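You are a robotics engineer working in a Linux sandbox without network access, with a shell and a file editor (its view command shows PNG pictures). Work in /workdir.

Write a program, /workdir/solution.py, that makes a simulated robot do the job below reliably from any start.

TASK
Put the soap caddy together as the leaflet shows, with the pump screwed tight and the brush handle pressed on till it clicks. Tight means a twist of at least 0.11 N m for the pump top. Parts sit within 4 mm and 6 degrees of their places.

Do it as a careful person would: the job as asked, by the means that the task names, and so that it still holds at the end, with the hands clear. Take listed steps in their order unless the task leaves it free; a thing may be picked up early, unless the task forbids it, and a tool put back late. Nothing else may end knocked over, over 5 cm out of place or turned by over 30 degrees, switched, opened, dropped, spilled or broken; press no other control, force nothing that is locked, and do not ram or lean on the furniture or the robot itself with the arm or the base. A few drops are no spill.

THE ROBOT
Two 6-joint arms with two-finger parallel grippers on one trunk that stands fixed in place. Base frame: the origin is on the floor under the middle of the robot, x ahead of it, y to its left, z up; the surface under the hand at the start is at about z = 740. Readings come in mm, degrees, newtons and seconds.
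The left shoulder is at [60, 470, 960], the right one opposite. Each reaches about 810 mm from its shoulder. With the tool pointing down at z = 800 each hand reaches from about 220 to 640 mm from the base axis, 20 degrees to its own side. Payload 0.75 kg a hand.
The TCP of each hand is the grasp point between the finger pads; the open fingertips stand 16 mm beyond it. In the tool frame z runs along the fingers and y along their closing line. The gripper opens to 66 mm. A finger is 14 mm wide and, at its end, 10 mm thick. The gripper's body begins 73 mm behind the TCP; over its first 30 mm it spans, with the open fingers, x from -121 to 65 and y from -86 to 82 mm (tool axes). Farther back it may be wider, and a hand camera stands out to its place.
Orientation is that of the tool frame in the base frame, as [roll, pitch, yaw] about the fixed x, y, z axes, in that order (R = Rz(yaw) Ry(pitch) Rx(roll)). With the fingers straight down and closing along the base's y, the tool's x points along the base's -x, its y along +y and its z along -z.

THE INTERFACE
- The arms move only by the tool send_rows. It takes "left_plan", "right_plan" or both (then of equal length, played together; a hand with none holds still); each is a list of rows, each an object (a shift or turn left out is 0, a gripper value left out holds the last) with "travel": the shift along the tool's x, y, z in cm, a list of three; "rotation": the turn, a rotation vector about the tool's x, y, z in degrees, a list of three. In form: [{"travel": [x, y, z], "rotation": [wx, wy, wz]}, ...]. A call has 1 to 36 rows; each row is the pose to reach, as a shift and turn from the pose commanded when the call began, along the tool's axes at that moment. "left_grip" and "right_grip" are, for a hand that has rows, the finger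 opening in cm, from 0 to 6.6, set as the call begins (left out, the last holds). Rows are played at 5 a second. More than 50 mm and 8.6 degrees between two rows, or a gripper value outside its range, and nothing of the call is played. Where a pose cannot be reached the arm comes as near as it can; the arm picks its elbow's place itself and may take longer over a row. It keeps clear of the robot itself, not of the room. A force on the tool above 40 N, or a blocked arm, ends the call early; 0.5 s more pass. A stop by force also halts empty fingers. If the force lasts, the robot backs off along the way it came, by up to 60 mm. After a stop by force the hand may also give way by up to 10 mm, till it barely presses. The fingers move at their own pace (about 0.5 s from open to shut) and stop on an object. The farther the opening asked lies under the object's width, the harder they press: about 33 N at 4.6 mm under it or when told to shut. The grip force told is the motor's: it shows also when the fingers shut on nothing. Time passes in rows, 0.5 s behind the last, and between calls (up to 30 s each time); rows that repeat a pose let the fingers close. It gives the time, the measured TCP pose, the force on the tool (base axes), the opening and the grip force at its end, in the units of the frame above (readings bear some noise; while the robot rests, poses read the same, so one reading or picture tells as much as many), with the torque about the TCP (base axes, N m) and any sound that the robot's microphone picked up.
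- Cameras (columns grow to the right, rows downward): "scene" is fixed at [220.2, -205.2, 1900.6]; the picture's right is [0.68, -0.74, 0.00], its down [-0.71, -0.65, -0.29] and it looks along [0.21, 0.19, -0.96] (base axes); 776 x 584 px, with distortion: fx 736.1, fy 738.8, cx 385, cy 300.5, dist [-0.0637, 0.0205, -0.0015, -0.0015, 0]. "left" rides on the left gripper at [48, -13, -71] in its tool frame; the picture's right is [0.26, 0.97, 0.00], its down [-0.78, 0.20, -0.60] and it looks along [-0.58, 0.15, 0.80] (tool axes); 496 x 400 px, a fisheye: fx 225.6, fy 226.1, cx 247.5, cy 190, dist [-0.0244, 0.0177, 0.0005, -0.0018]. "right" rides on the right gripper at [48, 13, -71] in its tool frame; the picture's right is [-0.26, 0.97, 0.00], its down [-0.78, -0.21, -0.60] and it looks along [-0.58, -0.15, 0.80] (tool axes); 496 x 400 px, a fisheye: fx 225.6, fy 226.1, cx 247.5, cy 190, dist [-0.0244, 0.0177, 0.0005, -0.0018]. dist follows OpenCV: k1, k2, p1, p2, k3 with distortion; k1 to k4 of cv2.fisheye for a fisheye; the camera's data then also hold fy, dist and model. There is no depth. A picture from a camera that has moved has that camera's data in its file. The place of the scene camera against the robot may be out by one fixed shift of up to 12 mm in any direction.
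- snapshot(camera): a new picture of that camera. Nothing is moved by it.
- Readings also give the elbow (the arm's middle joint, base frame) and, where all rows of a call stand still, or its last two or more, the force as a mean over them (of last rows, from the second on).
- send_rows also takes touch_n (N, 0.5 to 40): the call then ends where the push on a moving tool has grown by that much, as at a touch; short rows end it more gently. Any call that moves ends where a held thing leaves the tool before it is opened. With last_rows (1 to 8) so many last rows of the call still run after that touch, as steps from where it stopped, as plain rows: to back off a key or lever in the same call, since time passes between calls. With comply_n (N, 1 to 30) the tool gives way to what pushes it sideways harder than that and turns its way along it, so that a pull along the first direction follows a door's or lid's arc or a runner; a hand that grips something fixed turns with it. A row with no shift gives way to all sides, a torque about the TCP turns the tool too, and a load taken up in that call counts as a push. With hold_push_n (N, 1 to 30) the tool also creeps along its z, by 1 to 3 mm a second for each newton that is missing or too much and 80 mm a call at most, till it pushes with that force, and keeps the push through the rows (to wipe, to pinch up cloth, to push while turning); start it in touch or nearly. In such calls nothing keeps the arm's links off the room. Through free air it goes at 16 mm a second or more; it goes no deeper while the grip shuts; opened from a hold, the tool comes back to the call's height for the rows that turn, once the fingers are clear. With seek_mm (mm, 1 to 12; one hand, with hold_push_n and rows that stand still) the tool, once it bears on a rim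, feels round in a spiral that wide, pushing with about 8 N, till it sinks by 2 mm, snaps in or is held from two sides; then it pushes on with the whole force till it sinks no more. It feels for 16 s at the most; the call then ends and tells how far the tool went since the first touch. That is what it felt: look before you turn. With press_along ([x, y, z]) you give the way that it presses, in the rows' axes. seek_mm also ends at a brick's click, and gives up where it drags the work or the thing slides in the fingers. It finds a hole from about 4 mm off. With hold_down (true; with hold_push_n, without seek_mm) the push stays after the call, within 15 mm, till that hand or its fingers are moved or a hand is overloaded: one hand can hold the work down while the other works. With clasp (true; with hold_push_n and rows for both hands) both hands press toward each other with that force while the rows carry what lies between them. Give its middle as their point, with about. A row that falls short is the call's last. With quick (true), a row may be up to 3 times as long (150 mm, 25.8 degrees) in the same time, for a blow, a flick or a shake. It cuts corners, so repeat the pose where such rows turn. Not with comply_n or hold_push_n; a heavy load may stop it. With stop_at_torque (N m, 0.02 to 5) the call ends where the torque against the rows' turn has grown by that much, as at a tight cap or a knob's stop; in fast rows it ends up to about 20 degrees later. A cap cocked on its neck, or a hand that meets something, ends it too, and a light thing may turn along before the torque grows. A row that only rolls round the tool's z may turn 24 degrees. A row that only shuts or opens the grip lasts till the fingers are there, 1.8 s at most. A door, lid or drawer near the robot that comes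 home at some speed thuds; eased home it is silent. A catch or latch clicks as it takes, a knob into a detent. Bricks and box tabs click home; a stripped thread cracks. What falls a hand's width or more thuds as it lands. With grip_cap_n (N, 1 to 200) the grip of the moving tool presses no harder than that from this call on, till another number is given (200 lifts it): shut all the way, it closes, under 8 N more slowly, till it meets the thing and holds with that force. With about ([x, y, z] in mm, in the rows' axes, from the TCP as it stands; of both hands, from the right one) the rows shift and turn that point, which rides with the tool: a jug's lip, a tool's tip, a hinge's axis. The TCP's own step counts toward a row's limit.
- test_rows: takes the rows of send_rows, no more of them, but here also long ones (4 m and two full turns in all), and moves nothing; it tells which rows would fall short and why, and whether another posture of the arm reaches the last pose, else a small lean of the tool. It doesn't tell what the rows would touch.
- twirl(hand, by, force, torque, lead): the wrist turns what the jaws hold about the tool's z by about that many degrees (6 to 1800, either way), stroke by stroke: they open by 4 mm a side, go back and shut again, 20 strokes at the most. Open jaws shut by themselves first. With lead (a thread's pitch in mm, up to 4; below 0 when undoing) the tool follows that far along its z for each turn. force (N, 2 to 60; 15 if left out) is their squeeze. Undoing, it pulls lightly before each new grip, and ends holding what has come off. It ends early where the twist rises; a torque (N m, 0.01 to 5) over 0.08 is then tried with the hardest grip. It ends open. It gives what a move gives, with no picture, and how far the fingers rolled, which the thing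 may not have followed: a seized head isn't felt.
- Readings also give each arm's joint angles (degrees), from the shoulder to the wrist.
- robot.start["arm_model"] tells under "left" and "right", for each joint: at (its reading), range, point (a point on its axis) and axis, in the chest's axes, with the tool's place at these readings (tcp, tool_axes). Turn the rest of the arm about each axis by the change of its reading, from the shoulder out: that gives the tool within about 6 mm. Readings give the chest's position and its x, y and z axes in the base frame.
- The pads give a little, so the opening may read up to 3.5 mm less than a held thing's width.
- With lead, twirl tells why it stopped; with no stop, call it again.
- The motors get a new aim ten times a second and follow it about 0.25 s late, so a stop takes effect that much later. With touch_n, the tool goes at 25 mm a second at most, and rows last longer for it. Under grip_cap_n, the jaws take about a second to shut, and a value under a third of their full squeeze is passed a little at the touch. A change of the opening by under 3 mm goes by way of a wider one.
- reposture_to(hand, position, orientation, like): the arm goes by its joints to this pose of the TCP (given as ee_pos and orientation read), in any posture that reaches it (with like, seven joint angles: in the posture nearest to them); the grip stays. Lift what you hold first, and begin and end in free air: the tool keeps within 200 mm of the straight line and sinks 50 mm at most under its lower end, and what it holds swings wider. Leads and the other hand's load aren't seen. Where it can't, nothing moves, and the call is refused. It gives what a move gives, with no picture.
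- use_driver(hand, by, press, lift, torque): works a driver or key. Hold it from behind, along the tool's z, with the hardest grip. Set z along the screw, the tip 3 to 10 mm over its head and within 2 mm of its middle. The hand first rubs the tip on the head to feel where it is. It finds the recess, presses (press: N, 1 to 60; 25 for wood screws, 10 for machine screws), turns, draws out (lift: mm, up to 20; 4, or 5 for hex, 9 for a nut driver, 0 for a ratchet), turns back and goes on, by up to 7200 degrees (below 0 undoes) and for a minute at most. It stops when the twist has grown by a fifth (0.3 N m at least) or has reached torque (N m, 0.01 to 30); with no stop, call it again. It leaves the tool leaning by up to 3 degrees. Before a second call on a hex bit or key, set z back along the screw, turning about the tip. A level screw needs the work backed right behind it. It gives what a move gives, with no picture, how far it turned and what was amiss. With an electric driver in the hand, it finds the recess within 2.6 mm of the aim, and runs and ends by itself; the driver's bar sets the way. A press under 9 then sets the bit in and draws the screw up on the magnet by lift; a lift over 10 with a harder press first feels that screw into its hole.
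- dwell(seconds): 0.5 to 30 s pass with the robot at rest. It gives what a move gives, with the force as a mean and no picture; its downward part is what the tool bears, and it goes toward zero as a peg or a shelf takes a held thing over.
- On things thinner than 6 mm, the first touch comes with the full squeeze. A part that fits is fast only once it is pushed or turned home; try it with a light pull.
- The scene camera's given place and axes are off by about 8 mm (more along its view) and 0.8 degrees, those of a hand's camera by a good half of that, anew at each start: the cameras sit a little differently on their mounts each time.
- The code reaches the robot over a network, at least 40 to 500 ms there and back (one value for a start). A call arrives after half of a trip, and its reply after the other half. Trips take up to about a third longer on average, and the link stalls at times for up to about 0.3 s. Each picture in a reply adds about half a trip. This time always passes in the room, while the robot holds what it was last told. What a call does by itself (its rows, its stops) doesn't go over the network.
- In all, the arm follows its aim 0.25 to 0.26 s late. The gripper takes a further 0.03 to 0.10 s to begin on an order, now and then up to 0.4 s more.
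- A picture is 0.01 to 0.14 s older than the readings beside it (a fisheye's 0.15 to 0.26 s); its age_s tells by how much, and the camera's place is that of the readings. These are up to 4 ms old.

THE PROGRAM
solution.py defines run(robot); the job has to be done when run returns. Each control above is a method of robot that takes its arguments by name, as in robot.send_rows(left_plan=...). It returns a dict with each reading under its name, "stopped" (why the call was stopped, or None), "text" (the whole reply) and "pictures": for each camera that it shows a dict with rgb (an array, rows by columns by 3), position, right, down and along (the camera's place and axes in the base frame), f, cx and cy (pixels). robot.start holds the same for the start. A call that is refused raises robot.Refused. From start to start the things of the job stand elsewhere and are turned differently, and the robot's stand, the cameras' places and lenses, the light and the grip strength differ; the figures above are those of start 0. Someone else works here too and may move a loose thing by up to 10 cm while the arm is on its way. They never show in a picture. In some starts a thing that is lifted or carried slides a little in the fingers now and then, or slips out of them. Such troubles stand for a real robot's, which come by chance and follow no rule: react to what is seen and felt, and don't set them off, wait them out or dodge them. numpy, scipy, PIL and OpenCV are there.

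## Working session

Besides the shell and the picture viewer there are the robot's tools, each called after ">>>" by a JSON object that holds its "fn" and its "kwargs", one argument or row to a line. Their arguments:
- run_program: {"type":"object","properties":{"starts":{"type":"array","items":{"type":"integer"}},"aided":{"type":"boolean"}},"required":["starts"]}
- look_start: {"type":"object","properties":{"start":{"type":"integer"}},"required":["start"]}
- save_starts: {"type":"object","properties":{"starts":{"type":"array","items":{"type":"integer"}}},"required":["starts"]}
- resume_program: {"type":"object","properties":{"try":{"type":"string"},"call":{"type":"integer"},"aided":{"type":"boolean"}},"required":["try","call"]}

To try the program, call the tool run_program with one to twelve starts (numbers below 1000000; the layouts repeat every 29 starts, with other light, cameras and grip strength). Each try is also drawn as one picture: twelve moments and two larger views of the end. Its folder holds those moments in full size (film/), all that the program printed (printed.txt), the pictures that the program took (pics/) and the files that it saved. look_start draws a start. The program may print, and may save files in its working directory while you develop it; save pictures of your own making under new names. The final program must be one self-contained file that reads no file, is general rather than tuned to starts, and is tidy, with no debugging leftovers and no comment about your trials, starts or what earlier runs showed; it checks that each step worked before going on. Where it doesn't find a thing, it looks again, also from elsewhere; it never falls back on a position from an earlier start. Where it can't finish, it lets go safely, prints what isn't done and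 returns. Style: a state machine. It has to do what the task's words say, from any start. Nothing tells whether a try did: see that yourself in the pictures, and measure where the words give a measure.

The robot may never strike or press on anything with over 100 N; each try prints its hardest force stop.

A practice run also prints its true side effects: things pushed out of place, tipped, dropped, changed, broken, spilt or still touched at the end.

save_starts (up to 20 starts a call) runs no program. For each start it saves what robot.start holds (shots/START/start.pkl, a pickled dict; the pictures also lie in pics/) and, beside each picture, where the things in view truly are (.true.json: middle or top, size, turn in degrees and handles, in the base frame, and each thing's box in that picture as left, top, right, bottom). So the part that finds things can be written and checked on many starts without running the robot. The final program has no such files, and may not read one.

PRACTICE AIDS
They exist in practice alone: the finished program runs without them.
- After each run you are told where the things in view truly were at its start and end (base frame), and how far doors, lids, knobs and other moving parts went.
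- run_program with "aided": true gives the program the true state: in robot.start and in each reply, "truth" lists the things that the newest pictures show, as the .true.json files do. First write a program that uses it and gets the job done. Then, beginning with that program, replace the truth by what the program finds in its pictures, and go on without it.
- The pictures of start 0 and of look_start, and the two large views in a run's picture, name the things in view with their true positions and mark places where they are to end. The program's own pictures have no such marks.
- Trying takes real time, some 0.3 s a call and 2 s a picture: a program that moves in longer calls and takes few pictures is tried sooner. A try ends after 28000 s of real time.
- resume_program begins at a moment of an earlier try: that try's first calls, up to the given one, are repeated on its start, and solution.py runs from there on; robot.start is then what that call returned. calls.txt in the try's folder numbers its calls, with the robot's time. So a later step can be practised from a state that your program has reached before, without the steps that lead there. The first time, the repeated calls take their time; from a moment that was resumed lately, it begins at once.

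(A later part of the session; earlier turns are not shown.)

>>> {"fn": "run_program", "kwargs": {
  "starts": [60,77,86,79,68,63,64,3,70,62],
  "aided": true
}}

```text
start 60: the program ran to its end; ended at 1267 s after 502 calls; force stops 0; side effects: none; picture: runs/032_start60/film.png
truly, at the start (base frame, mm): drip dish middle [384.0, 84.0, 758.0], turned -95.0 degrees; bamboo grid middle [496.0, 70.0, 744.0], turned -93.0 degrees; caddy frame middle [579.0, 288.0, 770.0], turned -53.0 degrees; bamboo partition middle [630.0, -19.0, 785.0], turned -108.0 degrees; bamboo partition middle [616.0, -62.0, 785.0], turned -108.0 degrees; soap bottle middle [457.0, -100.0, 795.0], turned 71.0 degrees; brush head middle [379.0, -126.0, 761.0], turned -19.0 degrees; cloth rail middle [367.0, 355.0, 747.0], turned -93.0 degrees; pump top middle [665.0, -159.0, 756.0], turned -159.0 degrees; brush handle middle [605.0, 115.0, 767.0], turned -134.0 degrees; teal mailer left inner wall middle [363.0, -356.0, 741.0], turned to 0.0 degrees (shut 90.0, open 0.0); parts stand middle [615.0, -67.0, 781.0], turned -108.0 degrees; teal mailer left wall top middle [363.0, -390.0, 741.0], turned to 0.0 degrees (shut 90.0, open 0.0); teal mailer left outer wall middle [363.0, -425.0, 741.0], turned to -0.0 degrees (shut 90.0, open 0.0); teal mailer left front ear middle [274.0, -434.0, 741.0], turned to -0.0 degrees (shut 90.0, open 0.0); teal mailer left back ear middle [452.0, -434.0, 741.0], turned to 0.0 degrees (shut 90.0, open 0.0)
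truly, at the end (base frame, mm): drip dish middle [384.0, 84.0, 758.0], turned -95.0 degrees; bamboo grid middle [370.0, 85.0, 754.0], turned 84.0 degrees; caddy frame middle [370.0, 85.0, 788.0], turned -95.0 degrees; bamboo partition middle [366.0, 44.0, 795.0], turned -95.0 degrees; bamboo partition middle [374.0, 126.0, 795.0], turned -95.0 degrees; soap bottle middle [377.0, 155.0, 813.0], turned 43.0 degrees; brush head middle [364.0, 12.0, 779.0], turned 26.0 degrees; cloth rail middle [421.0, 80.0, 822.0], turned -95.0 degrees; pump top middle [367.0, 156.0, 847.0], turned -95.0 degrees; brush handle middle [364.0, 12.0, 818.0], turned 179.0 degrees; check valve middle [350.0, 467.0, 754.0], turned -90.0 degrees; teal mailer left front ear middle [274.0, -434.0, 741.0], turned to -0.0 degrees (shut 90.0, open 0.0); teal mailer left outer wall middle [363.0, -425.0, 741.0], turned to -0.0 degrees (shut 90.0, open 0.0); teal mailer front wall middle [273.0, -550.0, 741.0], turned to 0.0 degrees (shut 90.0, open 0.0); teal mailer left wall top middle [363.0, -390.0, 741.0], turned to 0.0 degrees (shut 90.0, open 0.0); teal mailer middle [363.0, -550.0, 741.0], turned -90.0 degrees
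truly, parts that move: teal mailer left inner wall turns from 90 (shut) to 0 (open) degrees: 0 at the start, 0 to 0 on the way, 0 at the end; teal mailer left wall top turns from 90 (shut) to 0 (open) degrees: 0 at the start, 0 to 0 on the way, 0 at the end; teal mailer left outer wall turns from 90 (shut) to 0 (open) degrees: -0 at the start, -0 to -0 on the way, -0 at the end; teal mailer left front ear turns from 90 (shut) to 0 (open) degrees: -0 at the start, -0 to -0 on the way, -0 at the end; teal mailer left back ear turns from 90 (shut) to 0 (open) degrees: 0 at the start, 0 to 0 on the way, 0 at the end; teal mailer front wall turns from 90 (shut) to 0 (open) degrees: 0 at the start, 0 to 0 on the way, 0 at the end; teal mailer left lid wing turns from 90 (shut) to 0 (open) degrees: 0 at the start, 0 to 0 on the way, 0 at the end
In insert: the pump isn't where it should be
In recover: the pump has left the fingers
The soap caddy is together.
calls 502 real 2356 {'send_rows': 1041, 'snapshot': 224, 'dwell': 8} 15:17:49 MB 330 cpu 414

start 77: the program ran to its end; ended at 1194 s after 470 calls; force stops 0; side effects: none; picture: runs/032_start77/film.png
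truly, at the start (base frame, mm): drip dish middle [366.0, 96.0, 758.0], turned -91.0 degrees; bamboo grid middle [535.0, 144.0, 744.0], turned 89.0 degrees; caddy frame middle [627.0, 366.0, 770.0], turned 54.0 degrees; bamboo partition middle [618.0, -30.0, 785.0], turned -93.0 degrees; bamboo partition middle [616.0, -75.0, 785.0], turned -93.0 degrees; soap bottle middle [348.0, -77.0, 795.0], turned 21.0 degrees; brush head middle [406.0, -186.0, 761.0], turned -63.0 degrees; cloth rail middle [450.0, 352.0, 747.0], turned -88.0 degrees; pump top middle [520.0, 150.0, 764.0], turned 55.0 degrees; brush handle middle [515.0, -27.0, 767.0], turned 69.0 degrees; teal mailer right outer wall middle [363.0, -675.0, 741.0], turned to -0.0 degrees (shut 90.0, open 0.0); teal mailer right wall top middle [363.0, -710.0, 741.0], turned to 0.0 degrees (shut 90.0, open 0.0); teal mailer right inner wall middle [363.0, -744.0, 741.0], turned to 0.0 degrees (shut 90.0, open 0.0); teal mailer right front ear middle [274.0, -666.0, 741.0], turned to -0.0 degrees (shut 90.0, open 0.0); teal mailer right back ear middle [452.0, -666.0, 741.0], turned to 0.0 degrees (shut 90.0, open 0.0); teal mailer middle [363.0, -550.0, 741.0], turned -90.0 degrees
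truly, at the end (base frame, mm): drip dish middle [366.0, 96.0, 758.0], turned -91.0 degrees; bamboo grid middle [352.0, 97.0, 754.0], turned -92.0 degrees; caddy frame middle [352.0, 97.0, 788.0], turned -91.0 degrees; bamboo partition middle [351.0, 56.0, 795.0], turned -91.0 degrees; bamboo partition middle [352.0, 138.0, 795.0], turned -91.0 degrees; soap bottle middle [355.0, 166.0, 813.0], turned -78.0 degrees; brush head middle [351.0, 27.0, 779.0], turned -16.0 degrees; cloth rail middle [403.0, 95.0, 822.0], turned -91.0 degrees; pump top middle [344.0, 166.0, 847.0], turned -90.0 degrees; brush handle middle [351.0, 27.0, 818.0], turned 100.0 degrees; check valve middle [350.0, 467.0, 754.0], turned -90.0 degrees; check valve middle [350.0, 515.0, 754.0], turned -90.0 degrees; teal mailer left front ear middle [274.0, -434.0, 741.0], turned to -0.0 degrees (shut 90.0, open 0.0); teal mailer left outer wall middle [363.0, -425.0, 741.0], turned to -0.0 degrees (shut 90.0, open 0.0); teal mailer front wall middle [273.0, -550.0, 741.0], turned to 0.0 degrees (shut 90.0, open 0.0); teal mailer left wall top middle [363.0, -390.0, 741.0], turned to 0.0 degrees (shut 90.0, open 0.0)
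truly, parts that move: teal mailer right outer wall turns from 90 (shut) to 0 (open) degrees: -0 at the start, -0 to -0 on the way, -0 at the end; teal mailer right wall top turns from 90 (shut) to 0 (open) degrees: 0 at the start, 0 to 0 on the way, 0 at the end; teal mailer right inner wall turns from 90 (shut) to 0 (open) degrees: 0 at the start, 0 to 0 on the way, 0 at the end; teal mailer right front ear turns from 90 (shut) to 0 (open) degrees: -0 at the start, -0 to -0 on the way, -0 at the end; teal mailer right back ear turns from 90 (shut) to 0 (open) degrees: 0 at the start, 0 to 0 on the way, 0 at the end; teal mailer left front ear turns from 90 (shut) to 0 (open) degrees: -0 at the start, -0 to -0 on the way, -0 at the end; teal mailer left outer wall turns from 90 (shut) to 0 (open) degrees: -0 at the start, -0 to -0 on the way, -0 at the end; teal mailer front wall turns from 90 (shut) to 0 (open) degrees: 0 at the start, 0 to 0 on the way, 0 at the end
The frame has moved.
In insert: the right arm stopped: stopped in row 8 (right hand): the held thing left the tool; the commanded pose is now the measured one
The soap caddy is together.
calls 470 real 2331 {'send_rows': 984, 'snapshot': 204, 'dwell': 1} 15:18:02 MB 327 cpu 436

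start 86: the program ran to its end; ended at 1776 s after 316 calls; force stops 0; side effects: none; picture: runs/032_start86/film.png
truly, at the start (base frame, mm): drip dish middle [362.0, 51.0, 758.0], turned -99.0 degrees; bamboo grid middle [550.0, 27.0, 744.0], turned 2.0 degrees; caddy frame middle [574.0, 304.0, 770.0], turned 129.0 degrees; bamboo partition middle [639.0, -129.0, 785.0], turned -91.0 degrees; bamboo partition middle [639.0, -174.0, 785.0], turned -91.0 degrees; soap bottle middle [379.0, -173.0, 795.0], turned -160.0 degrees; brush head middle [467.0, -222.0, 761.0], turned 122.0 degrees; cloth rail middle [389.0, 283.0, 747.0], turned -86.0 degrees; pump top middle [706.0, -269.0, 749.0], turned -150.0 degrees; brush handle middle [483.0, -130.0, 767.0], turned 162.0 degrees; teal mailer left inner wall middle [363.0, -406.0, 741.0], turned to 0.0 degrees (shut 90.0, open 0.0); teal mailer left wall top middle [363.0, -440.0, 741.0], turned to 0.0 degrees (shut 90.0, open 0.0); teal mailer left outer wall middle [363.0, -475.0, 741.0], turned to -0.0 degrees (shut 90.0, open 0.0); parts stand middle [639.0, -179.0, 781.0], turned -91.0 degrees; teal mailer left front ear middle [274.0, -484.0, 741.0], turned to -0.0 degrees (shut 90.0, open 0.0); teal mailer left back ear middle [452.0, -484.0, 741.0], turned to 0.0 degrees (shut 90.0, open 0.0)
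truly, at the end (base frame, mm): drip dish middle [362.0, 51.0, 758.0], turned -99.0 degrees; bamboo grid middle [550.0, 27.0, 744.0], turned 2.0 degrees; caddy frame middle [574.0, 304.0, 770.0], turned 129.0 degrees; bamboo partition middle [639.0, -129.0, 785.0], turned -91.0 degrees; bamboo partition middle [639.0, -174.0, 785.0], turned -91.0 degrees; soap bottle middle [379.0, -173.0, 795.0], turned -160.0 degrees; brush head middle [467.0, -222.0, 761.0], turned 122.0 degrees; cloth rail middle [389.0, 283.0, 747.0], turned -86.0 degrees; pump top middle [706.0, -269.0, 749.0], turned -150.0 degrees; brush handle middle [483.0, -130.0, 767.0], turned 162.0 degrees; check valve middle [350.0, 465.0, 754.0], turned -90.0 degrees; teal mailer left front ear middle [274.0, -484.0, 741.0], turned to -0.0 degrees (shut 90.0, open 0.0); check valve middle [350.0, 417.0, 754.0], turned -90.0 degrees; teal mailer left outer wall middle [363.0, -475.0, 741.0], turned to -0.0 degrees (shut 90.0, open 0.0); teal mailer left wall top middle [363.0, -440.0, 741.0], turned to 0.0 degrees (shut 90.0, open 0.0); teal mailer left inner wall middle [363.0, -406.0, 741.0], turned to 0.0 degrees (shut 90.0, open 0.0)
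truly, parts that move: teal mailer left inner wall turns from 90 (shut) to 0 (open) degrees: 0 at the start, 0 to 0 on the way, 0 at the end; teal mailer left wall top turns from 90 (shut) to 0 (open) degrees: 0 at the start, 0 to 0 on the way, 0 at the end; teal mailer left outer wall turns from 90 (shut) to 0 (open) degrees: -0 at the start, -0 to -0 on the way, -0 at the end; teal mailer left front ear turns from 90 (shut) to 0 (open) degrees: -0 at the start, -0 to -0 on the way, -0 at the end; teal mailer left back ear turns from 90 (shut) to 0 (open) degrees: 0 at the start, 0 to 0 on the way, 0 at the end; teal mailer front wall turns from 90 (shut) to 0 (open) degrees: 0 at the start, 0 to 0 on the way, 0 at the end; teal mailer left lid wing turns from 90 (shut) to 0 (open) degrees: 0 at the start, 0 to 0 on the way, 0 at the end
In seek: 'dish'
The grid has moved.
In seek: 'dish'
In seek: 'dish'
In seek: 'dish'
In seek: 'dish'
In seek: 'dish'
In seek: 'dish'
In seek: 'dish'
In seek: 'dish'
In seek: 'dish'
In seek: 'dish'
In seek: 'dish'
In seek: 'dish'
In seek: 'dish'
In seek: 'dish'
In seek: 'dish'
In seek: 'dish'
In seek: 'dish'
In seek: 'dish'
In seek: 'dish'
In seek: 'dish'
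In seek: 'dish'
In seek: 'dish'
In seek: 'dish'
In seek: 'dish'
In seek: 'dish'
In seek: 'dish'
In seek: 'dish'
In seek: 'dish'
In seek: 'dish'
Not done: grid, frame, partition 1, partition 2, bottle, pump, head, handle, rail.
calls 316 real 2819 {'send_rows': 828, 'snapshot': 121, 'dwell': 182} 15:25:33 MB 315 cpu 811

start 79: the program ran to its end; ended at 648 s after 267 calls; force stops 0; side effects: none; picture: runs/032_start79/film.png
truly, at the start (base frame, mm): drip dish middle [422.0, -81.0, 758.0], turned -90.0 degrees; bamboo grid middle [614.0, -12.0, 744.0], turned -161.0 degrees; caddy frame middle [679.0, 212.0, 770.0], turned -139.0 degrees; bamboo partition middle [674.0, -170.0, 785.0], turned -100.0 degrees; bamboo partition middle [666.0, -214.0, 785.0], turned -100.0 degrees; soap bottle middle [576.0, -285.0, 795.0], turned -106.0 degrees; brush head middle [376.0, -319.0, 761.0], turned -167.0 degrees; cloth rail middle [459.0, 165.0, 747.0], turned -84.0 degrees; pump top middle [471.0, -250.0, 756.0], turned 86.0 degrees; brush handle middle [622.0, -362.0, 767.0], turned -158.0 degrees; trap bottom middle [410.0, 685.0, 768.0], turned -78.0 degrees; crumb catcher middle [410.0, 775.0, 765.0], turned -90.0 degrees; teal mailer left inner wall middle [413.0, -506.0, 741.0], turned to 0.0 degrees (shut 90.0, open 0.0); compression nut middle [410.0, 435.0, 751.0], turned -90.0 degrees; teal mailer left wall top middle [413.0, -540.0, 741.0], turned to 0.0 degrees (shut 90.0, open 0.0); parts stand middle [665.0, -219.0, 781.0], turned -100.0 degrees
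truly, at the end (base frame, mm): drip dish middle [422.0, -81.0, 758.0], turned -90.0 degrees; bamboo grid middle [407.0, -80.0, 754.0], turned -90.0 degrees; caddy frame middle [408.0, -80.0, 788.0], turned 90.0 degrees; bamboo partition middle [409.0, -121.0, 795.0], turned -90.0 degrees; bamboo partition middle [408.0, -39.0, 795.0], turned -90.0 degrees; soap bottle middle [409.0, -8.0, 813.0], turned -43.0 degrees; brush head middle [376.0, -319.0, 761.0], turned -167.0 degrees; cloth rail middle [459.0, 165.0, 747.0], turned -84.0 degrees; pump top middle [418.0, -13.0, 856.0], turned 63.0 degrees; brush handle middle [622.0, -362.0, 767.0], turned -158.0 degrees; compression nut middle [410.0, 435.0, 751.0], turned -90.0 degrees; teal mailer left front ear middle [324.0, -584.0, 741.0], turned to -0.0 degrees (shut 90.0, open 0.0); teal mailer left inner wall middle [413.0, -506.0, 741.0], turned to 0.0 degrees (shut 90.0, open 0.0); check valve middle [400.0, 365.0, 754.0], turned -90.0 degrees; teal mailer left wall top middle [413.0, -540.0, 741.0], turned to 0.0 degrees (shut 90.0, open 0.0); teal mailer left outer wall middle [413.0, -575.0, 741.0], turned to -0.0 degrees (shut 90.0, open 0.0)
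truly, parts that move: teal mailer left inner wall turns from 90 (shut) to 0 (open) degrees: 0 at the start, 0 to 0 on the way, 0 at the end; teal mailer left wall top turns from 90 (shut) to 0 (open) degrees: 0 at the start, 0 to 0 on the way, 0 at the end; teal mailer left front ear turns from 90 (shut) to 0 (open) degrees: -0 at the start, -0 to -0 on the way, -0 at the end; teal mailer left outer wall turns from 90 (shut) to 0 (open) degrees: -0 at the start, -0 to -0 on the way, -0 at the end; teal mailer front wall turns from 90 (shut) to 0 (open) degrees: 0 at the start, 0 to 0 on the way, 0 at the end; teal mailer left back ear turns from 90 (shut) to 0 (open) degrees: 0 at the start, 0 to 0 on the way, 0 at the end; teal mailer left lid wing turns from 90 (shut) to 0 (open) degrees: 0 at the start, 0 to 0 on the way, 0 at the end
Giving up: no hand gets over the pump
Not done: pump, head, handle, rail.
calls 267 real 1405 {'send_rows': 556, 'snapshot': 131} 15:02:59 MB 309 cpu 240

start 68: the program ran to its end; ended at 1232 s after 485 calls; force stops 0; side effects: none; picture: runs/032_start68/film.png
truly, at the start (base frame, mm): drip dish middle [357.0, -39.0, 758.0], turned -89.0 degrees; bamboo grid middle [566.0, -36.0, 744.0], turned 168.0 degrees; caddy frame middle [568.0, 202.0, 770.0], turned -56.0 degrees; bamboo partition middle [618.0, -195.0, 785.0], turned -85.0 degrees; bamboo partition middle [622.0, -240.0, 785.0], turned -85.0 degrees; soap bottle middle [405.0, -237.0, 795.0], turned -86.0 degrees; brush head middle [507.0, -251.0, 761.0], turned 94.0 degrees; cloth rail middle [378.0, 182.0, 747.0], turned -95.0 degrees; pump top middle [546.0, 38.0, 752.0], turned -52.0 degrees; brush handle middle [491.0, -130.0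, 767.0], turned -125.0 degrees; check valve middle [350.0, 367.0, 754.0], turned -90.0 degrees; hose nozzle middle [455.0, 390.0, 762.0], turned -90.0 degrees; check valve middle [350.0, 415.0, 754.0], turned -90.0 degrees; teal mailer left inner wall middle [363.0, -456.0, 741.0], turned to 0.0 degrees (shut 90.0, open 0.0); parts stand middle [623.0, -245.0, 781.0], turned -85.0 degrees; teal mailer left wall top middle [363.0, -490.0, 741.0], turned to 0.0 degrees (shut 90.0, open 0.0)
truly, at the end (base frame, mm): drip dish middle [357.0, -39.0, 758.0], turned -89.0 degrees; bamboo grid middle [343.0, -39.0, 754.0], turned 90.0 degrees; caddy frame middle [343.0, -39.0, 788.0], turned -89.0 degrees; bamboo partition middle [343.0, -79.0, 795.0], turned 91.0 degrees; bamboo partition middle [342.0, 3.0, 795.0], turned -89.0 degrees; soap bottle middle [342.0, 33.0, 813.0], turned -60.0 degrees; brush head middle [342.0, -107.0, 779.0], turned 154.0 degrees; cloth rail middle [394.0, -39.0, 822.0], turned -89.0 degrees; pump top middle [331.0, 32.0, 847.0], turned -88.0 degrees; brush handle middle [342.0, -107.0, 818.0], turned -93.0 degrees; compression nut middle [360.0, 485.0, 751.0], turned -90.0 degrees; check valve middle [350.0, 415.0, 754.0], turned -90.0 degrees; teal mailer left front ear middle [274.0, -534.0, 741.0], turned to -0.0 degrees (shut 90.0, open 0.0); teal mailer left inner wall middle [363.0, -456.0, 741.0], turned to 0.0 degrees (shut 90.0, open 0.0); teal mailer left wall top middle [363.0, -490.0, 741.0], turned to 0.0 degrees (shut 90.0, open 0.0); check valve middle [350.0, 367.0, 754.0], turned -90.0 degrees
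truly, parts that move: teal mailer left inner wall turns from 90 (shut) to 0 (open) degrees: 0 at the start, 0 to 0 on the way, 0 at the end; teal mailer left wall top turns from 90 (shut) to 0 (open) degrees: 0 at the start, 0 to 0 on the way, 0 at the end; teal mailer left front ear turns from 90 (shut) to 0 (open) degrees: -0 at the start, -0 to -0 on the way, -0 at the end; teal mailer left outer wall turns from 90 (shut) to 0 (open) degrees: -0 at the start, -0 to -0 on the way, -0 at the end; teal mailer left back ear turns from 90 (shut) to 0 (open) degrees: 0 at the start, 0 to 0 on the way, 0 at the end; teal mailer front wall turns from 90 (shut) to 0 (open) degrees: 0 at the start, 0 to 0 on the way, 0 at the end; teal mailer left lid wing turns from 90 (shut) to 0 (open) degrees: 0 at the start, 0 to 0 on the way, 0 at the end
In insert: the partition 2 catches
The soap caddy is together.
calls 485 real 2350 {'send_rows': 1035, 'snapshot': 210, 'dwell': 2} 15:17:42 MB 329 cpu 422

start 63: the program ran to its end; ended at 1269 s after 529 calls; force stops 0; side effects: none; picture: runs/032_start63/film.png
truly, at the start (base frame, mm): drip dish middle [387.0, 31.0, 758.0], turned -96.0 degrees; bamboo grid middle [561.0, 19.0, 744.0], turned -104.0 degrees; caddy frame middle [581.0, 265.0, 770.0], turned -127.0 degrees; bamboo partition middle [610.0, -153.0, 785.0], turned -85.0 degrees; bamboo partition middle [615.0, -198.0, 785.0], turned -85.0 degrees; soap bottle middle [358.0, -165.0, 795.0], turned 84.0 degrees; brush head middle [343.0, -257.0, 761.0], turned 91.0 degrees; cloth rail middle [399.0, 277.0, 747.0], turned -95.0 degrees; pump top middle [716.0, -288.0, 756.0], turned 170.0 degrees; brush handle middle [485.0, -219.0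, 767.0], turned 34.0 degrees; parts stand middle [615.0, -203.0, 781.0], turned -85.0 degrees; teal mailer left inner wall middle [363.0, -406.0, 741.0], turned to 0.0 degrees (shut 90.0, open 0.0); teal mailer left wall top middle [363.0, -440.0, 741.0], turned to 0.0 degrees (shut 90.0, open 0.0); teal mailer left back ear middle [452.0, -484.0, 741.0], turned to 0.0 degrees (shut 90.0, open 0.0); teal mailer left outer wall middle [363.0, -475.0, 741.0], turned to -0.0 degrees (shut 90.0, open 0.0); teal mailer left lid wing middle [543.0, -495.0, 741.0], turned to 0.0 degrees (shut 90.0, open 0.0)
truly, at the end (base frame, mm): drip dish middle [387.0, 32.0, 758.0], turned -96.0 degrees; bamboo grid middle [373.0, 33.0, 754.0], turned -96.0 degrees; caddy frame middle [374.0, 34.0, 788.0], turned 84.0 degrees; bamboo partition middle [379.0, 74.0, 795.0], turned -96.0 degrees; bamboo partition middle [370.0, -7.0, 795.0], turned -96.0 degrees; soap bottle middle [382.0, 102.0, 813.0], turned 146.0 degrees; brush head middle [368.0, -38.0, 779.0], turned 144.0 degrees; cloth rail middle [424.0, 28.0, 822.0], turned -96.0 degrees; pump top middle [372.0, 103.0, 847.0], turned -94.0 degrees; brush handle middle [368.0, -38.0, 818.0], turned 60.0 degrees; check valve middle [350.0, 465.0, 754.0], turned -90.0 degrees; teal mailer left front ear middle [274.0, -484.0, 741.0], turned to -0.0 degrees (shut 90.0, open 0.0); check valve middle [350.0, 417.0, 754.0], turned -90.0 degrees; compression nut middle [360.0, 535.0, 751.0], turned -90.0 degrees; teal mailer left outer wall middle [363.0, -475.0, 741.0], turned to -0.0 degrees (shut 90.0, open 0.0); teal mailer left wall top middle [363.0, -440.0, 741.0], turned to 0.0 degrees (shut 90.0, open 0.0)
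truly, parts that move: teal mailer left inner wall turns from 90 (shut) to 0 (open) degrees: 0 at the start, 0 to 0 on the way, 0 at the end; teal mailer left wall top turns from 90 (shut) to 0 (open) degrees: 0 at the start, 0 to 0 on the way, 0 at the end; teal mailer left back ear turns from 90 (shut) to 0 (open) degrees: 0 at the start, 0 to 0 on the way, 0 at the end; teal mailer left outer wall turns from 90 (shut) to 0 (open) degrees: -0 at the start, -0 to -0 on the way, -0 at the end; teal mailer left lid wing turns from 90 (shut) to 0 (open) degrees: 0 at the start, 0 to 0 on the way, 0 at the end; teal mailer left front ear turns from 90 (shut) to 0 (open) degrees: -0 at the start, -0 to -0 on the way, -0 at the end; teal mailer front wall turns from 90 (shut) to 0 (open) degrees: 0 at the start, 0 to 0 on the way, 0 at the end; teal mailer tuck flap turns from 90 (shut) to 0 (open) degrees: -0 at the start, -0 to -0 on the way, -0 at the end
In lift: the right arm stopped: stopped in row 6 (right hand): the held thing left the tool; the commanded pose is now the measured one
The head has moved.
The soap caddy is together.
calls 529 real 2391 {'send_rows': 1045, 'snapshot': 228, 'dwell': 1} 15:19:00 MB 333 cpu 438

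start 64: the program ran to its end; ended at 997 s after 333 calls; force stops 0; side effects: td bottle on the floor; td pump on the floor; picture: runs/032_start64/film.png
truly, at the start (base frame, mm): drip dish middle [412.0, 93.0, 758.0], turned -90.0 degrees; bamboo grid middle [605.0, 95.0, 744.0], turned 30.0 degrees; caddy frame middle [623.0, 305.0, 770.0], turned -77.0 degrees; bamboo partition middle [566.0, -76.0, 785.0], turned -125.0 degrees; bamboo partition middle [541.0, -113.0, 785.0], turned -125.0 degrees; soap bottle middle [400.0, -112.0, 795.0], turned -79.0 degrees; brush head middle [370.0, -204.0, 761.0], turned -166.0 degrees; cloth rail middle [438.0, 329.0, 747.0], turned -94.0 degrees; pump top middle [534.0, 90.0, 763.0], turned -80.0 degrees; brush handle middle [739.0, -182.0, 767.0], turned 34.0 degrees; check valve middle [400.0, 467.0, 754.0], turned -90.0 degrees; parts stand middle [538.0, -117.0, 781.0], turned -125.0 degrees; check valve middle [400.0, 515.0, 754.0], turned -90.0 degrees; hose nozzle middle [505.0, 490.0, 762.0], turned -90.0 degrees; teal mailer left inner wall middle [413.0, -356.0, 741.0], turned to 0.0 degrees (shut 90.0, open 0.0); teal mailer left wall top middle [413.0, -390.0, 741.0], turned to 0.0 degrees (shut 90.0, open 0.0)
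truly, at the end (base frame, mm): drip dish middle [412.0, 93.0, 758.0], turned -90.0 degrees; bamboo grid middle [398.0, 93.0, 754.0], turned -90.0 degrees; caddy frame middle [398.0, 93.0, 788.0], turned -90.0 degrees; bamboo partition middle [398.0, 134.0, 795.0], turned -90.0 degrees; bamboo partition middle [399.0, 51.0, 795.0], turned -90.0 degrees; soap bottle middle [80.0, 418.0, 25.0], turned -84.0 degrees; brush head middle [370.0, -204.0, 761.0], turned -166.0 degrees; cloth rail middle [438.0, 329.0, 747.0], turned -94.0 degrees; pump top middle [36.0, 422.0, 18.0], turned -84.0 degrees; brush handle middle [739.0, -182.0, 767.0], turned 34.0 degrees; teal mailer left front ear middle [324.0, -434.0, 741.0], turned to -0.0 degrees (shut 90.0, open 0.0); check valve middle [400.0, 467.0, 754.0], turned -90.0 degrees; check valve middle [400.0, 515.0, 754.0], turned -90.0 degrees; teal mailer front wall middle [323.0, -550.0, 741.0], turned to 0.0 degrees (shut 90.0, open 0.0); teal mailer left outer wall middle [413.0, -425.0, 741.0], turned to -0.0 degrees (shut 90.0, open 0.0); compression nut middle [410.0, 585.0, 751.0], turned -90.0 degrees
truly, parts that move: teal mailer left inner wall turns from 90 (shut) to 0 (open) degrees: 0 at the start, 0 to 0 on the way, 0 at the end; teal mailer left wall top turns from 90 (shut) to 0 (open) degrees: 0 at the start, 0 to 0 on the way, 0 at the end; teal mailer left front ear turns from 90 (shut) to 0 (open) degrees: -0 at the start, -0 to -0 on the way, -0 at the end; teal mailer front wall turns from 90 (shut) to 0 (open) degrees: 0 at the start, 0 to 0 on the way, 0 at the end; teal mailer left outer wall turns from 90 (shut) to 0 (open) degrees: -0 at the start, -0 to -0 on the way, -0 at the end; teal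 mailer left back ear turns from 90 (shut) to 0 (open) degrees: 0 at the start, 0 to 0 on the way, 0 at the end; teal mailer left lid wing turns from 90 (shut) to 0 (open) degrees: 0 at the start, 0 to 0 on the way, 0 at the end
In drag: the left arm doesn't reach
In press: the pump doesn't go home
In recover: the pump isn't where it should be
Giving up: the pump isn't to be found
Not done: pump, head, handle, rail.
calls 333 real 2020 {'send_rows': 744, 'snapshot': 172, 'dwell': 16} 15:13:17 MB 318 cpu 420

start 3: the program ran to its end; ended at 1031 s after 359 calls; force stops 0; side effects: none; picture: runs/032_start3/film.png
truly, at the start (base frame, mm): drip dish middle [407.0, 53.0, 758.0], turned -92.0 degrees; bamboo grid middle [547.0, 68.0, 744.0], turned -94.0 degrees; caddy frame middle [547.0, 291.0, 770.0], turned 97.0 degrees; bamboo partition middle [628.0, -82.0, 785.0], turned -95.0 degrees; bamboo partition middle [624.0, -127.0, 785.0], turned -95.0 degrees; soap bottle middle [477.0, -118.0, 795.0], turned -9.0 degrees; brush head middle [391.0, -158.0, 761.0], turned -164.0 degrees; cloth rail middle [374.0, 305.0, 747.0], turned -85.0 degrees; pump top middle [662.0, -218.0, 756.0], turned 45.0 degrees; brush handle middle [514.0, -218.0, 767.0], turned -120.0 degrees; teal mailer left inner wall middle [363.0, -356.0, 741.0], turned to 0.0 degrees (shut 90.0, open 0.0); teal mailer left wall top middle [363.0, -390.0, 741.0], turned to 0.0 degrees (shut 90.0, open 0.0); teal mailer left outer wall middle [363.0, -425.0, 741.0], turned to -0.0 degrees (shut 90.0, open 0.0); teal mailer left front ear middle [274.0, -434.0, 741.0], turned to -0.0 degrees (shut 90.0, open 0.0); teal mailer left back ear middle [452.0, -434.0,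 741.0], turned to 0.0 degrees (shut 90.0, open 0.0); parts stand middle [624.0, -132.0, 781.0], turned -95.0 degrees
truly, at the end (base frame, mm): drip dish middle [407.0, 53.0, 758.0], turned -92.0 degrees; bamboo grid middle [393.0, 53.0, 754.0], turned -92.0 degrees; caddy frame middle [394.0, 54.0, 788.0], turned 88.0 degrees; bamboo partition middle [392.0, 13.0, 795.0], turned -91.0 degrees; bamboo partition middle [395.0, 95.0, 795.0], turned -92.0 degrees; soap bottle middle [398.0, 124.0, 813.0], turned -11.0 degrees; brush head middle [391.0, -158.0, 761.0], turned -164.0 degrees; cloth rail middle [374.0, 305.0, 747.0], turned -85.0 degrees; pump top middle [408.0, 121.0, 856.0], turned 75.0 degrees; brush handle middle [514.0, -218.0, 767.0], turned -120.0 degrees; check valve middle [350.0, 467.0, 754.0], turned -90.0 degrees; check valve middle [350.0, 515.0, 754.0], turned -90.0 degrees; teal mailer left front ear middle [274.0, -434.0, 741.0], turned to -0.0 degrees (shut 90.0, open 0.0); teal mailer left outer wall middle [363.0, -425.0, 741.0], turned to -0.0 degrees (shut 90.0, open 0.0); teal mailer front wall middle [273.0, -550.0, 741.0], turned to 0.0 degrees (shut 90.0, open 0.0); teal mailer left wall top middle [363.0, -390.0, 741.0], turned to 0.0 degrees (shut 90.0, open 0.0)
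truly, parts that move: teal mailer left inner wall turns from 90 (shut) to 0 (open) degrees: 0 at the start, 0 to 0 on the way, 0 at the end; teal mailer left wall top turns from 90 (shut) to 0 (open) degrees: 0 at the start, 0 to 0 on the way, 0 at the end; teal mailer left outer wall turns from 90 (shut) to 0 (open) degrees: -0 at the start, -0 to -0 on the way, -0 at the end; teal mailer left front ear turns from 90 (shut) to 0 (open) degrees: -0 at the start, -0 to -0 on the way, -0 at the end; teal mailer left back ear turns from 90 (shut) to 0 (open) degrees: 0 at the start, 0 to 0 on the way, 0 at the end; teal mailer front wall turns from 90 (shut) to 0 (open) degrees: 0 at the start, 0 to 0 on the way, 0 at the end; teal mailer left lid wing turns from 90 (shut) to 0 (open) degrees: 0 at the start, 0 to 0 on the way, 0 at the end; teal mailer tuck flap turns from 90 (shut) to 0 (open) degrees: -0 at the start, -0 to -0 on the way, -0 at the end
In lift: the bottle has left the fingers
In recover: the right arm stopped: stopped in row 1 (right hand): the held thing left the tool; the commanded pose is now the measured one
In insert: the pump catches
In insert: the pump has slid in the fingers
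In recover: the pump isn't where it should be
In insert: the bottle isn't where it should be
In recover: the pump isn't where it should be
Giving up: the bottle isn't to be found
Not done: pump, head, handle, rail.
calls 359 real 2217 {'send_rows': 780, 'snapshot': 192, 'dwell': 46} 15:16:00 MB 325 cpu 463

start 70: the program ran to its end; ended at 1398 s after 533 calls; force stops 0; side effects: none; picture: runs/032_start70/film.png
truly, at the start (base frame, mm): drip dish middle [418.0, 59.0, 758.0], turned -91.0 degrees; bamboo grid middle [600.0, -13.0, 744.0], turned -158.0 degrees; caddy frame middle [624.0, 253.0, 770.0], turned -51.0 degrees; bamboo partition middle [653.0, -153.0, 785.0], turned -109.0 degrees; bamboo partition middle [638.0, -196.0, 785.0], turned -109.0 degrees; soap bottle middle [353.0, -122.0, 795.0], turned 15.0 degrees; brush head middle [383.0, -256.0, 761.0], turned -140.0 degrees; cloth rail middle [443.0, 277.0, 747.0], turned -91.0 degrees; pump top middle [467.0, -277.0, 756.0], turned -131.0 degrees; brush handle middle [492.0, -170.0, 767.0], turned -104.0 degrees; teal mailer left inner wall middle [413.0, -406.0, 741.0], turned to 0.0 degrees (shut 90.0, open 0.0); teal mailer left wall top middle [413.0, -440.0, 741.0], turned to 0.0 degrees (shut 90.0, open 0.0); parts stand middle [636.0, -200.0, 781.0], turned -109.0 degrees; teal mailer left outer wall middle [413.0, -475.0, 741.0], turned to -0.0 degrees (shut 90.0, open 0.0); teal mailer left front ear middle [324.0, -484.0, 741.0], turned to -0.0 degrees (shut 90.0, open 0.0); teal mailer left back ear middle [502.0, -484.0, 741.0], turned to 0.0 degrees (shut 90.0, open 0.0)
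truly, at the end (base frame, mm): drip dish middle [418.0, 59.0, 758.0], turned -91.0 degrees; bamboo grid middle [404.0, 59.0, 754.0], turned -92.0 degrees; caddy frame middle [403.0, 60.0, 788.0], turned -91.0 degrees; bamboo partition middle [404.0, 100.0, 795.0], turned -91.0 degrees; bamboo partition middle [402.0, 18.0, 795.0], turned -91.0 degrees; soap bottle middle [405.0, 131.0, 813.0], turned -178.0 degrees; brush head middle [402.0, -12.0, 779.0], turned -81.0 degrees; cloth rail middle [455.0, 58.0, 822.0], turned -91.0 degrees; pump top middle [394.0, 131.0, 847.0], turned -92.0 degrees; brush handle middle [402.0, -12.0, 818.0], turned -76.0 degrees; teal mailer left front ear middle [324.0, -484.0, 741.0], turned to -0.0 degrees (shut 90.0, open 0.0); check valve middle [400.0, 465.0, 754.0], turned -90.0 degrees; check valve middle [400.0, 417.0, 754.0], turned -90.0 degrees; compression nut middle [410.0, 535.0, 751.0], turned -90.0 degrees; teal mailer left outer wall middle [413.0, -475.0, 741.0], turned to -0.0 degrees (shut 90.0, open 0.0); teal mailer left wall top middle [413.0, -440.0, 741.0], turned to 0.0 degrees (shut 90.0, open 0.0)
truly, parts that move: teal mailer left inner wall turns from 90 (shut) to 0 (open) degrees: 0 at the start, 0 to 0 on the way, 0 at the end; teal mailer left wall top turns from 90 (shut) to 0 (open) degrees: 0 at the start, 0 to 0 on the way, 0 at the end; teal mailer left outer wall turns from 90 (shut) to 0 (open) degrees: -0 at the start, -0 to -0 on the way, -0 at the end; teal mailer left front ear turns from 90 (shut) to 0 (open) degrees: -0 at the start, -0 to -0 on the way, -0 at the end; teal mailer left back ear turns from 90 (shut) to 0 (open) degrees: 0 at the start, 0 to 0 on the way, 0 at the end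; teal mailer front wall turns from 90 (shut) to 0 (open) degrees: 0 at the start, 0 to 0 on the way, 0 at the end; teal mailer left lid wing turns from 90 (shut) to 0 (open) degrees: 0 at the start, 0 to 0 on the way, 0 at the end
In insert: the partition 1 catches
The bottle has slid to the fingertips.
In insert: the pump catches
The soap caddy is together.
calls 533 real 2476 {'send_rows': 1145, 'snapshot': 228, 'dwell': 4} 15:20:24 MB 331 cpu 439

start 62: the program ran to its end; ended at 1235 s after 468 calls; force stops 0; side effects: none; picture: runs/032_start62/film.png
truly, at the start (base frame, mm): drip dish middle [334.0, -98.0, 758.0], turned -79.0 degrees; bamboo grid middle [494.0, -96.0, 744.0], turned -82.0 degrees; caddy frame middle [481.0, 165.0, 770.0], turned 96.0 degrees; bamboo partition middle [551.0, -241.0, 785.0], turned -81.0 degrees; bamboo partition middle [558.0, -286.0, 785.0], turned -81.0 degrees; soap bottle middle [284.0, -366.0, 795.0], turned 101.0 degrees; brush head middle [411.0, -289.0, 761.0], turned 153.0 degrees; cloth rail middle [328.0, 126.0, 747.0], turned -93.0 degrees; pump top middle [524.0, 2.0, 764.0], turned -26.0 degrees; brush handle middle [444.0, -391.0, 767.0], turned -44.0 degrees; parts stand middle [559.0, -291.0, 781.0], turned -81.0 degrees; check valve middle [300.0, 267.0, 754.0], turned -90.0 degrees; hose nozzle middle [405.0, 290.0, 762.0], turned -90.0 degrees; check valve middle [300.0, 315.0, 754.0], turned -90.0 degrees; hose nozzle middle [405.0, 360.0, 762.0], turned -90.0 degrees; teal mailer left inner wall middle [313.0, -556.0, 741.0], turned to 0.0 degrees (shut 90.0, open 0.0)
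truly, at the end (base frame, mm): drip dish middle [334.0, -98.0, 758.0], turned -79.0 degrees; bamboo grid middle [321.0, -101.0, 754.0], turned 101.0 degrees; caddy frame middle [321.0, -101.0, 788.0], turned 101.0 degrees; bamboo partition middle [329.0, -141.0, 795.0], turned -79.0 degrees; bamboo partition middle [313.0, -62.0, 795.0], turned -79.0 degrees; soap bottle middle [309.0, -34.0, 813.0], turned 4.0 degrees; brush head middle [336.0, -169.0, 779.0], turned -134.0 degrees; cloth rail middle [371.0, -91.0, 822.0], turned 101.0 degrees; pump top middle [299.0, -36.0, 847.0], turned -77.0 degrees; brush handle middle [336.0, -169.0, 818.0], turned 43.0 degrees; compression nut middle [310.0, 385.0, 751.0], turned -90.0 degrees; teal mailer left inner wall middle [313.0, -556.0, 741.0], turned to 0.0 degrees (shut 90.0, open 0.0); teal mailer left wall top middle [313.0, -590.0, 741.0], turned to 0.0 degrees (shut 90.0, open 0.0); hose nozzle middle [405.0, 360.0, 762.0], turned -90.0 degrees; check valve middle [300.0, 315.0, 754.0], turned -90.0 degrees; teal mailer left outer wall middle [313.0, -625.0, 741.0], turned to -0.0 degrees (shut 90.0, open 0.0)
truly, parts that move: teal mailer left inner wall turns from 90 (shut) to 0 (open) degrees: 0 at the start, 0 to 0 on the way, 0 at the end; teal mailer left wall top turns from 90 (shut) to 0 (open) degrees: 0 at the start, 0 to 0 on the way, 0 at the end; teal mailer left outer wall turns from 90 (shut) to 0 (open) degrees: -0 at the start, -0 to -0 on the way, -0 at the end; teal mailer left front ear turns from 90 (shut) to 0 (open) degrees: -0 at the start, -0 to -0 on the way, -0 at the end; teal mailer left back ear turns from 90 (shut) to 0 (open) degrees: 0 at the start, 0 to 0 on the way, 0 at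 the end; teal mailer left lid wing turns from 90 (shut) to 0 (open) degrees: 0 at the start, 0 to 0 on the way, 0 at the end
The soap caddy is together.
calls 468 real 2312 {'send_rows': 1027, 'snapshot': 227} 15:17:08 MB 326 cpu 403
```

```bash
cd /workdir && ls && wc -l src/* && ls runs | tail -20
```

```text
__pycache__
ba.py
ba0.pkl
ba1.pkl
ba2.pkl
ba2.py
ba3.pkl
ba3.py
ba4.pkl
bav.py
cm.py
cpix.pkl
cpix2.pkl
cs2.py
cs3.py
cstat.pkl
cstat.py
dev.json
devlib.py
dump.py
dv.py
e1.py
e2.py
e3.py
ed.py
ent.py
exp1.py
exp2.py
exp3.py
exp4.py
explib.py
fing.pkl
fing.py
fing2.py
geo.py
jc.py
kin.py
ks.py
mdl.py
mk.sh
mont.py
ov.py
ov2.py
p0.txt
p1.txt
parts0.py
pics
pumps.py
pumps0.pkl
pumps1.pkl
rd.py
runs
shots
show.py
solution.py
src
src_v1
src_v2
st.py
start0
t.py
t1.py
t10.py
t11.py
t12.py
t2.py
t3.py
t4.py
t5.py
t6.py
t7.py
t8.py
t9.py
tf.py
tp.py
tp2.py
tp3.py
tr.py
ts.py
tx.py
v
vd.py
vd1.pkl
vd2.pkl
vd2.py
   177 src/a_geo.py
   268 src/b_shape.py
    48 src/c_hand.py
   241 src/d_view.py
   469 src/e_world.py
   522 src/f_plan.py
   254 src/g_arm.py
   558 src/h_job.py
  2537 total
030_start3
030_start7
031_start22
031_start3
031_start30
031_start34
031_start35
031_start40
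031_start42
031_start48
032_start3
032_start60
032_start62
032_start63
032_start64
032_start68
032_start70
032_start77
032_start79
032_start86
```

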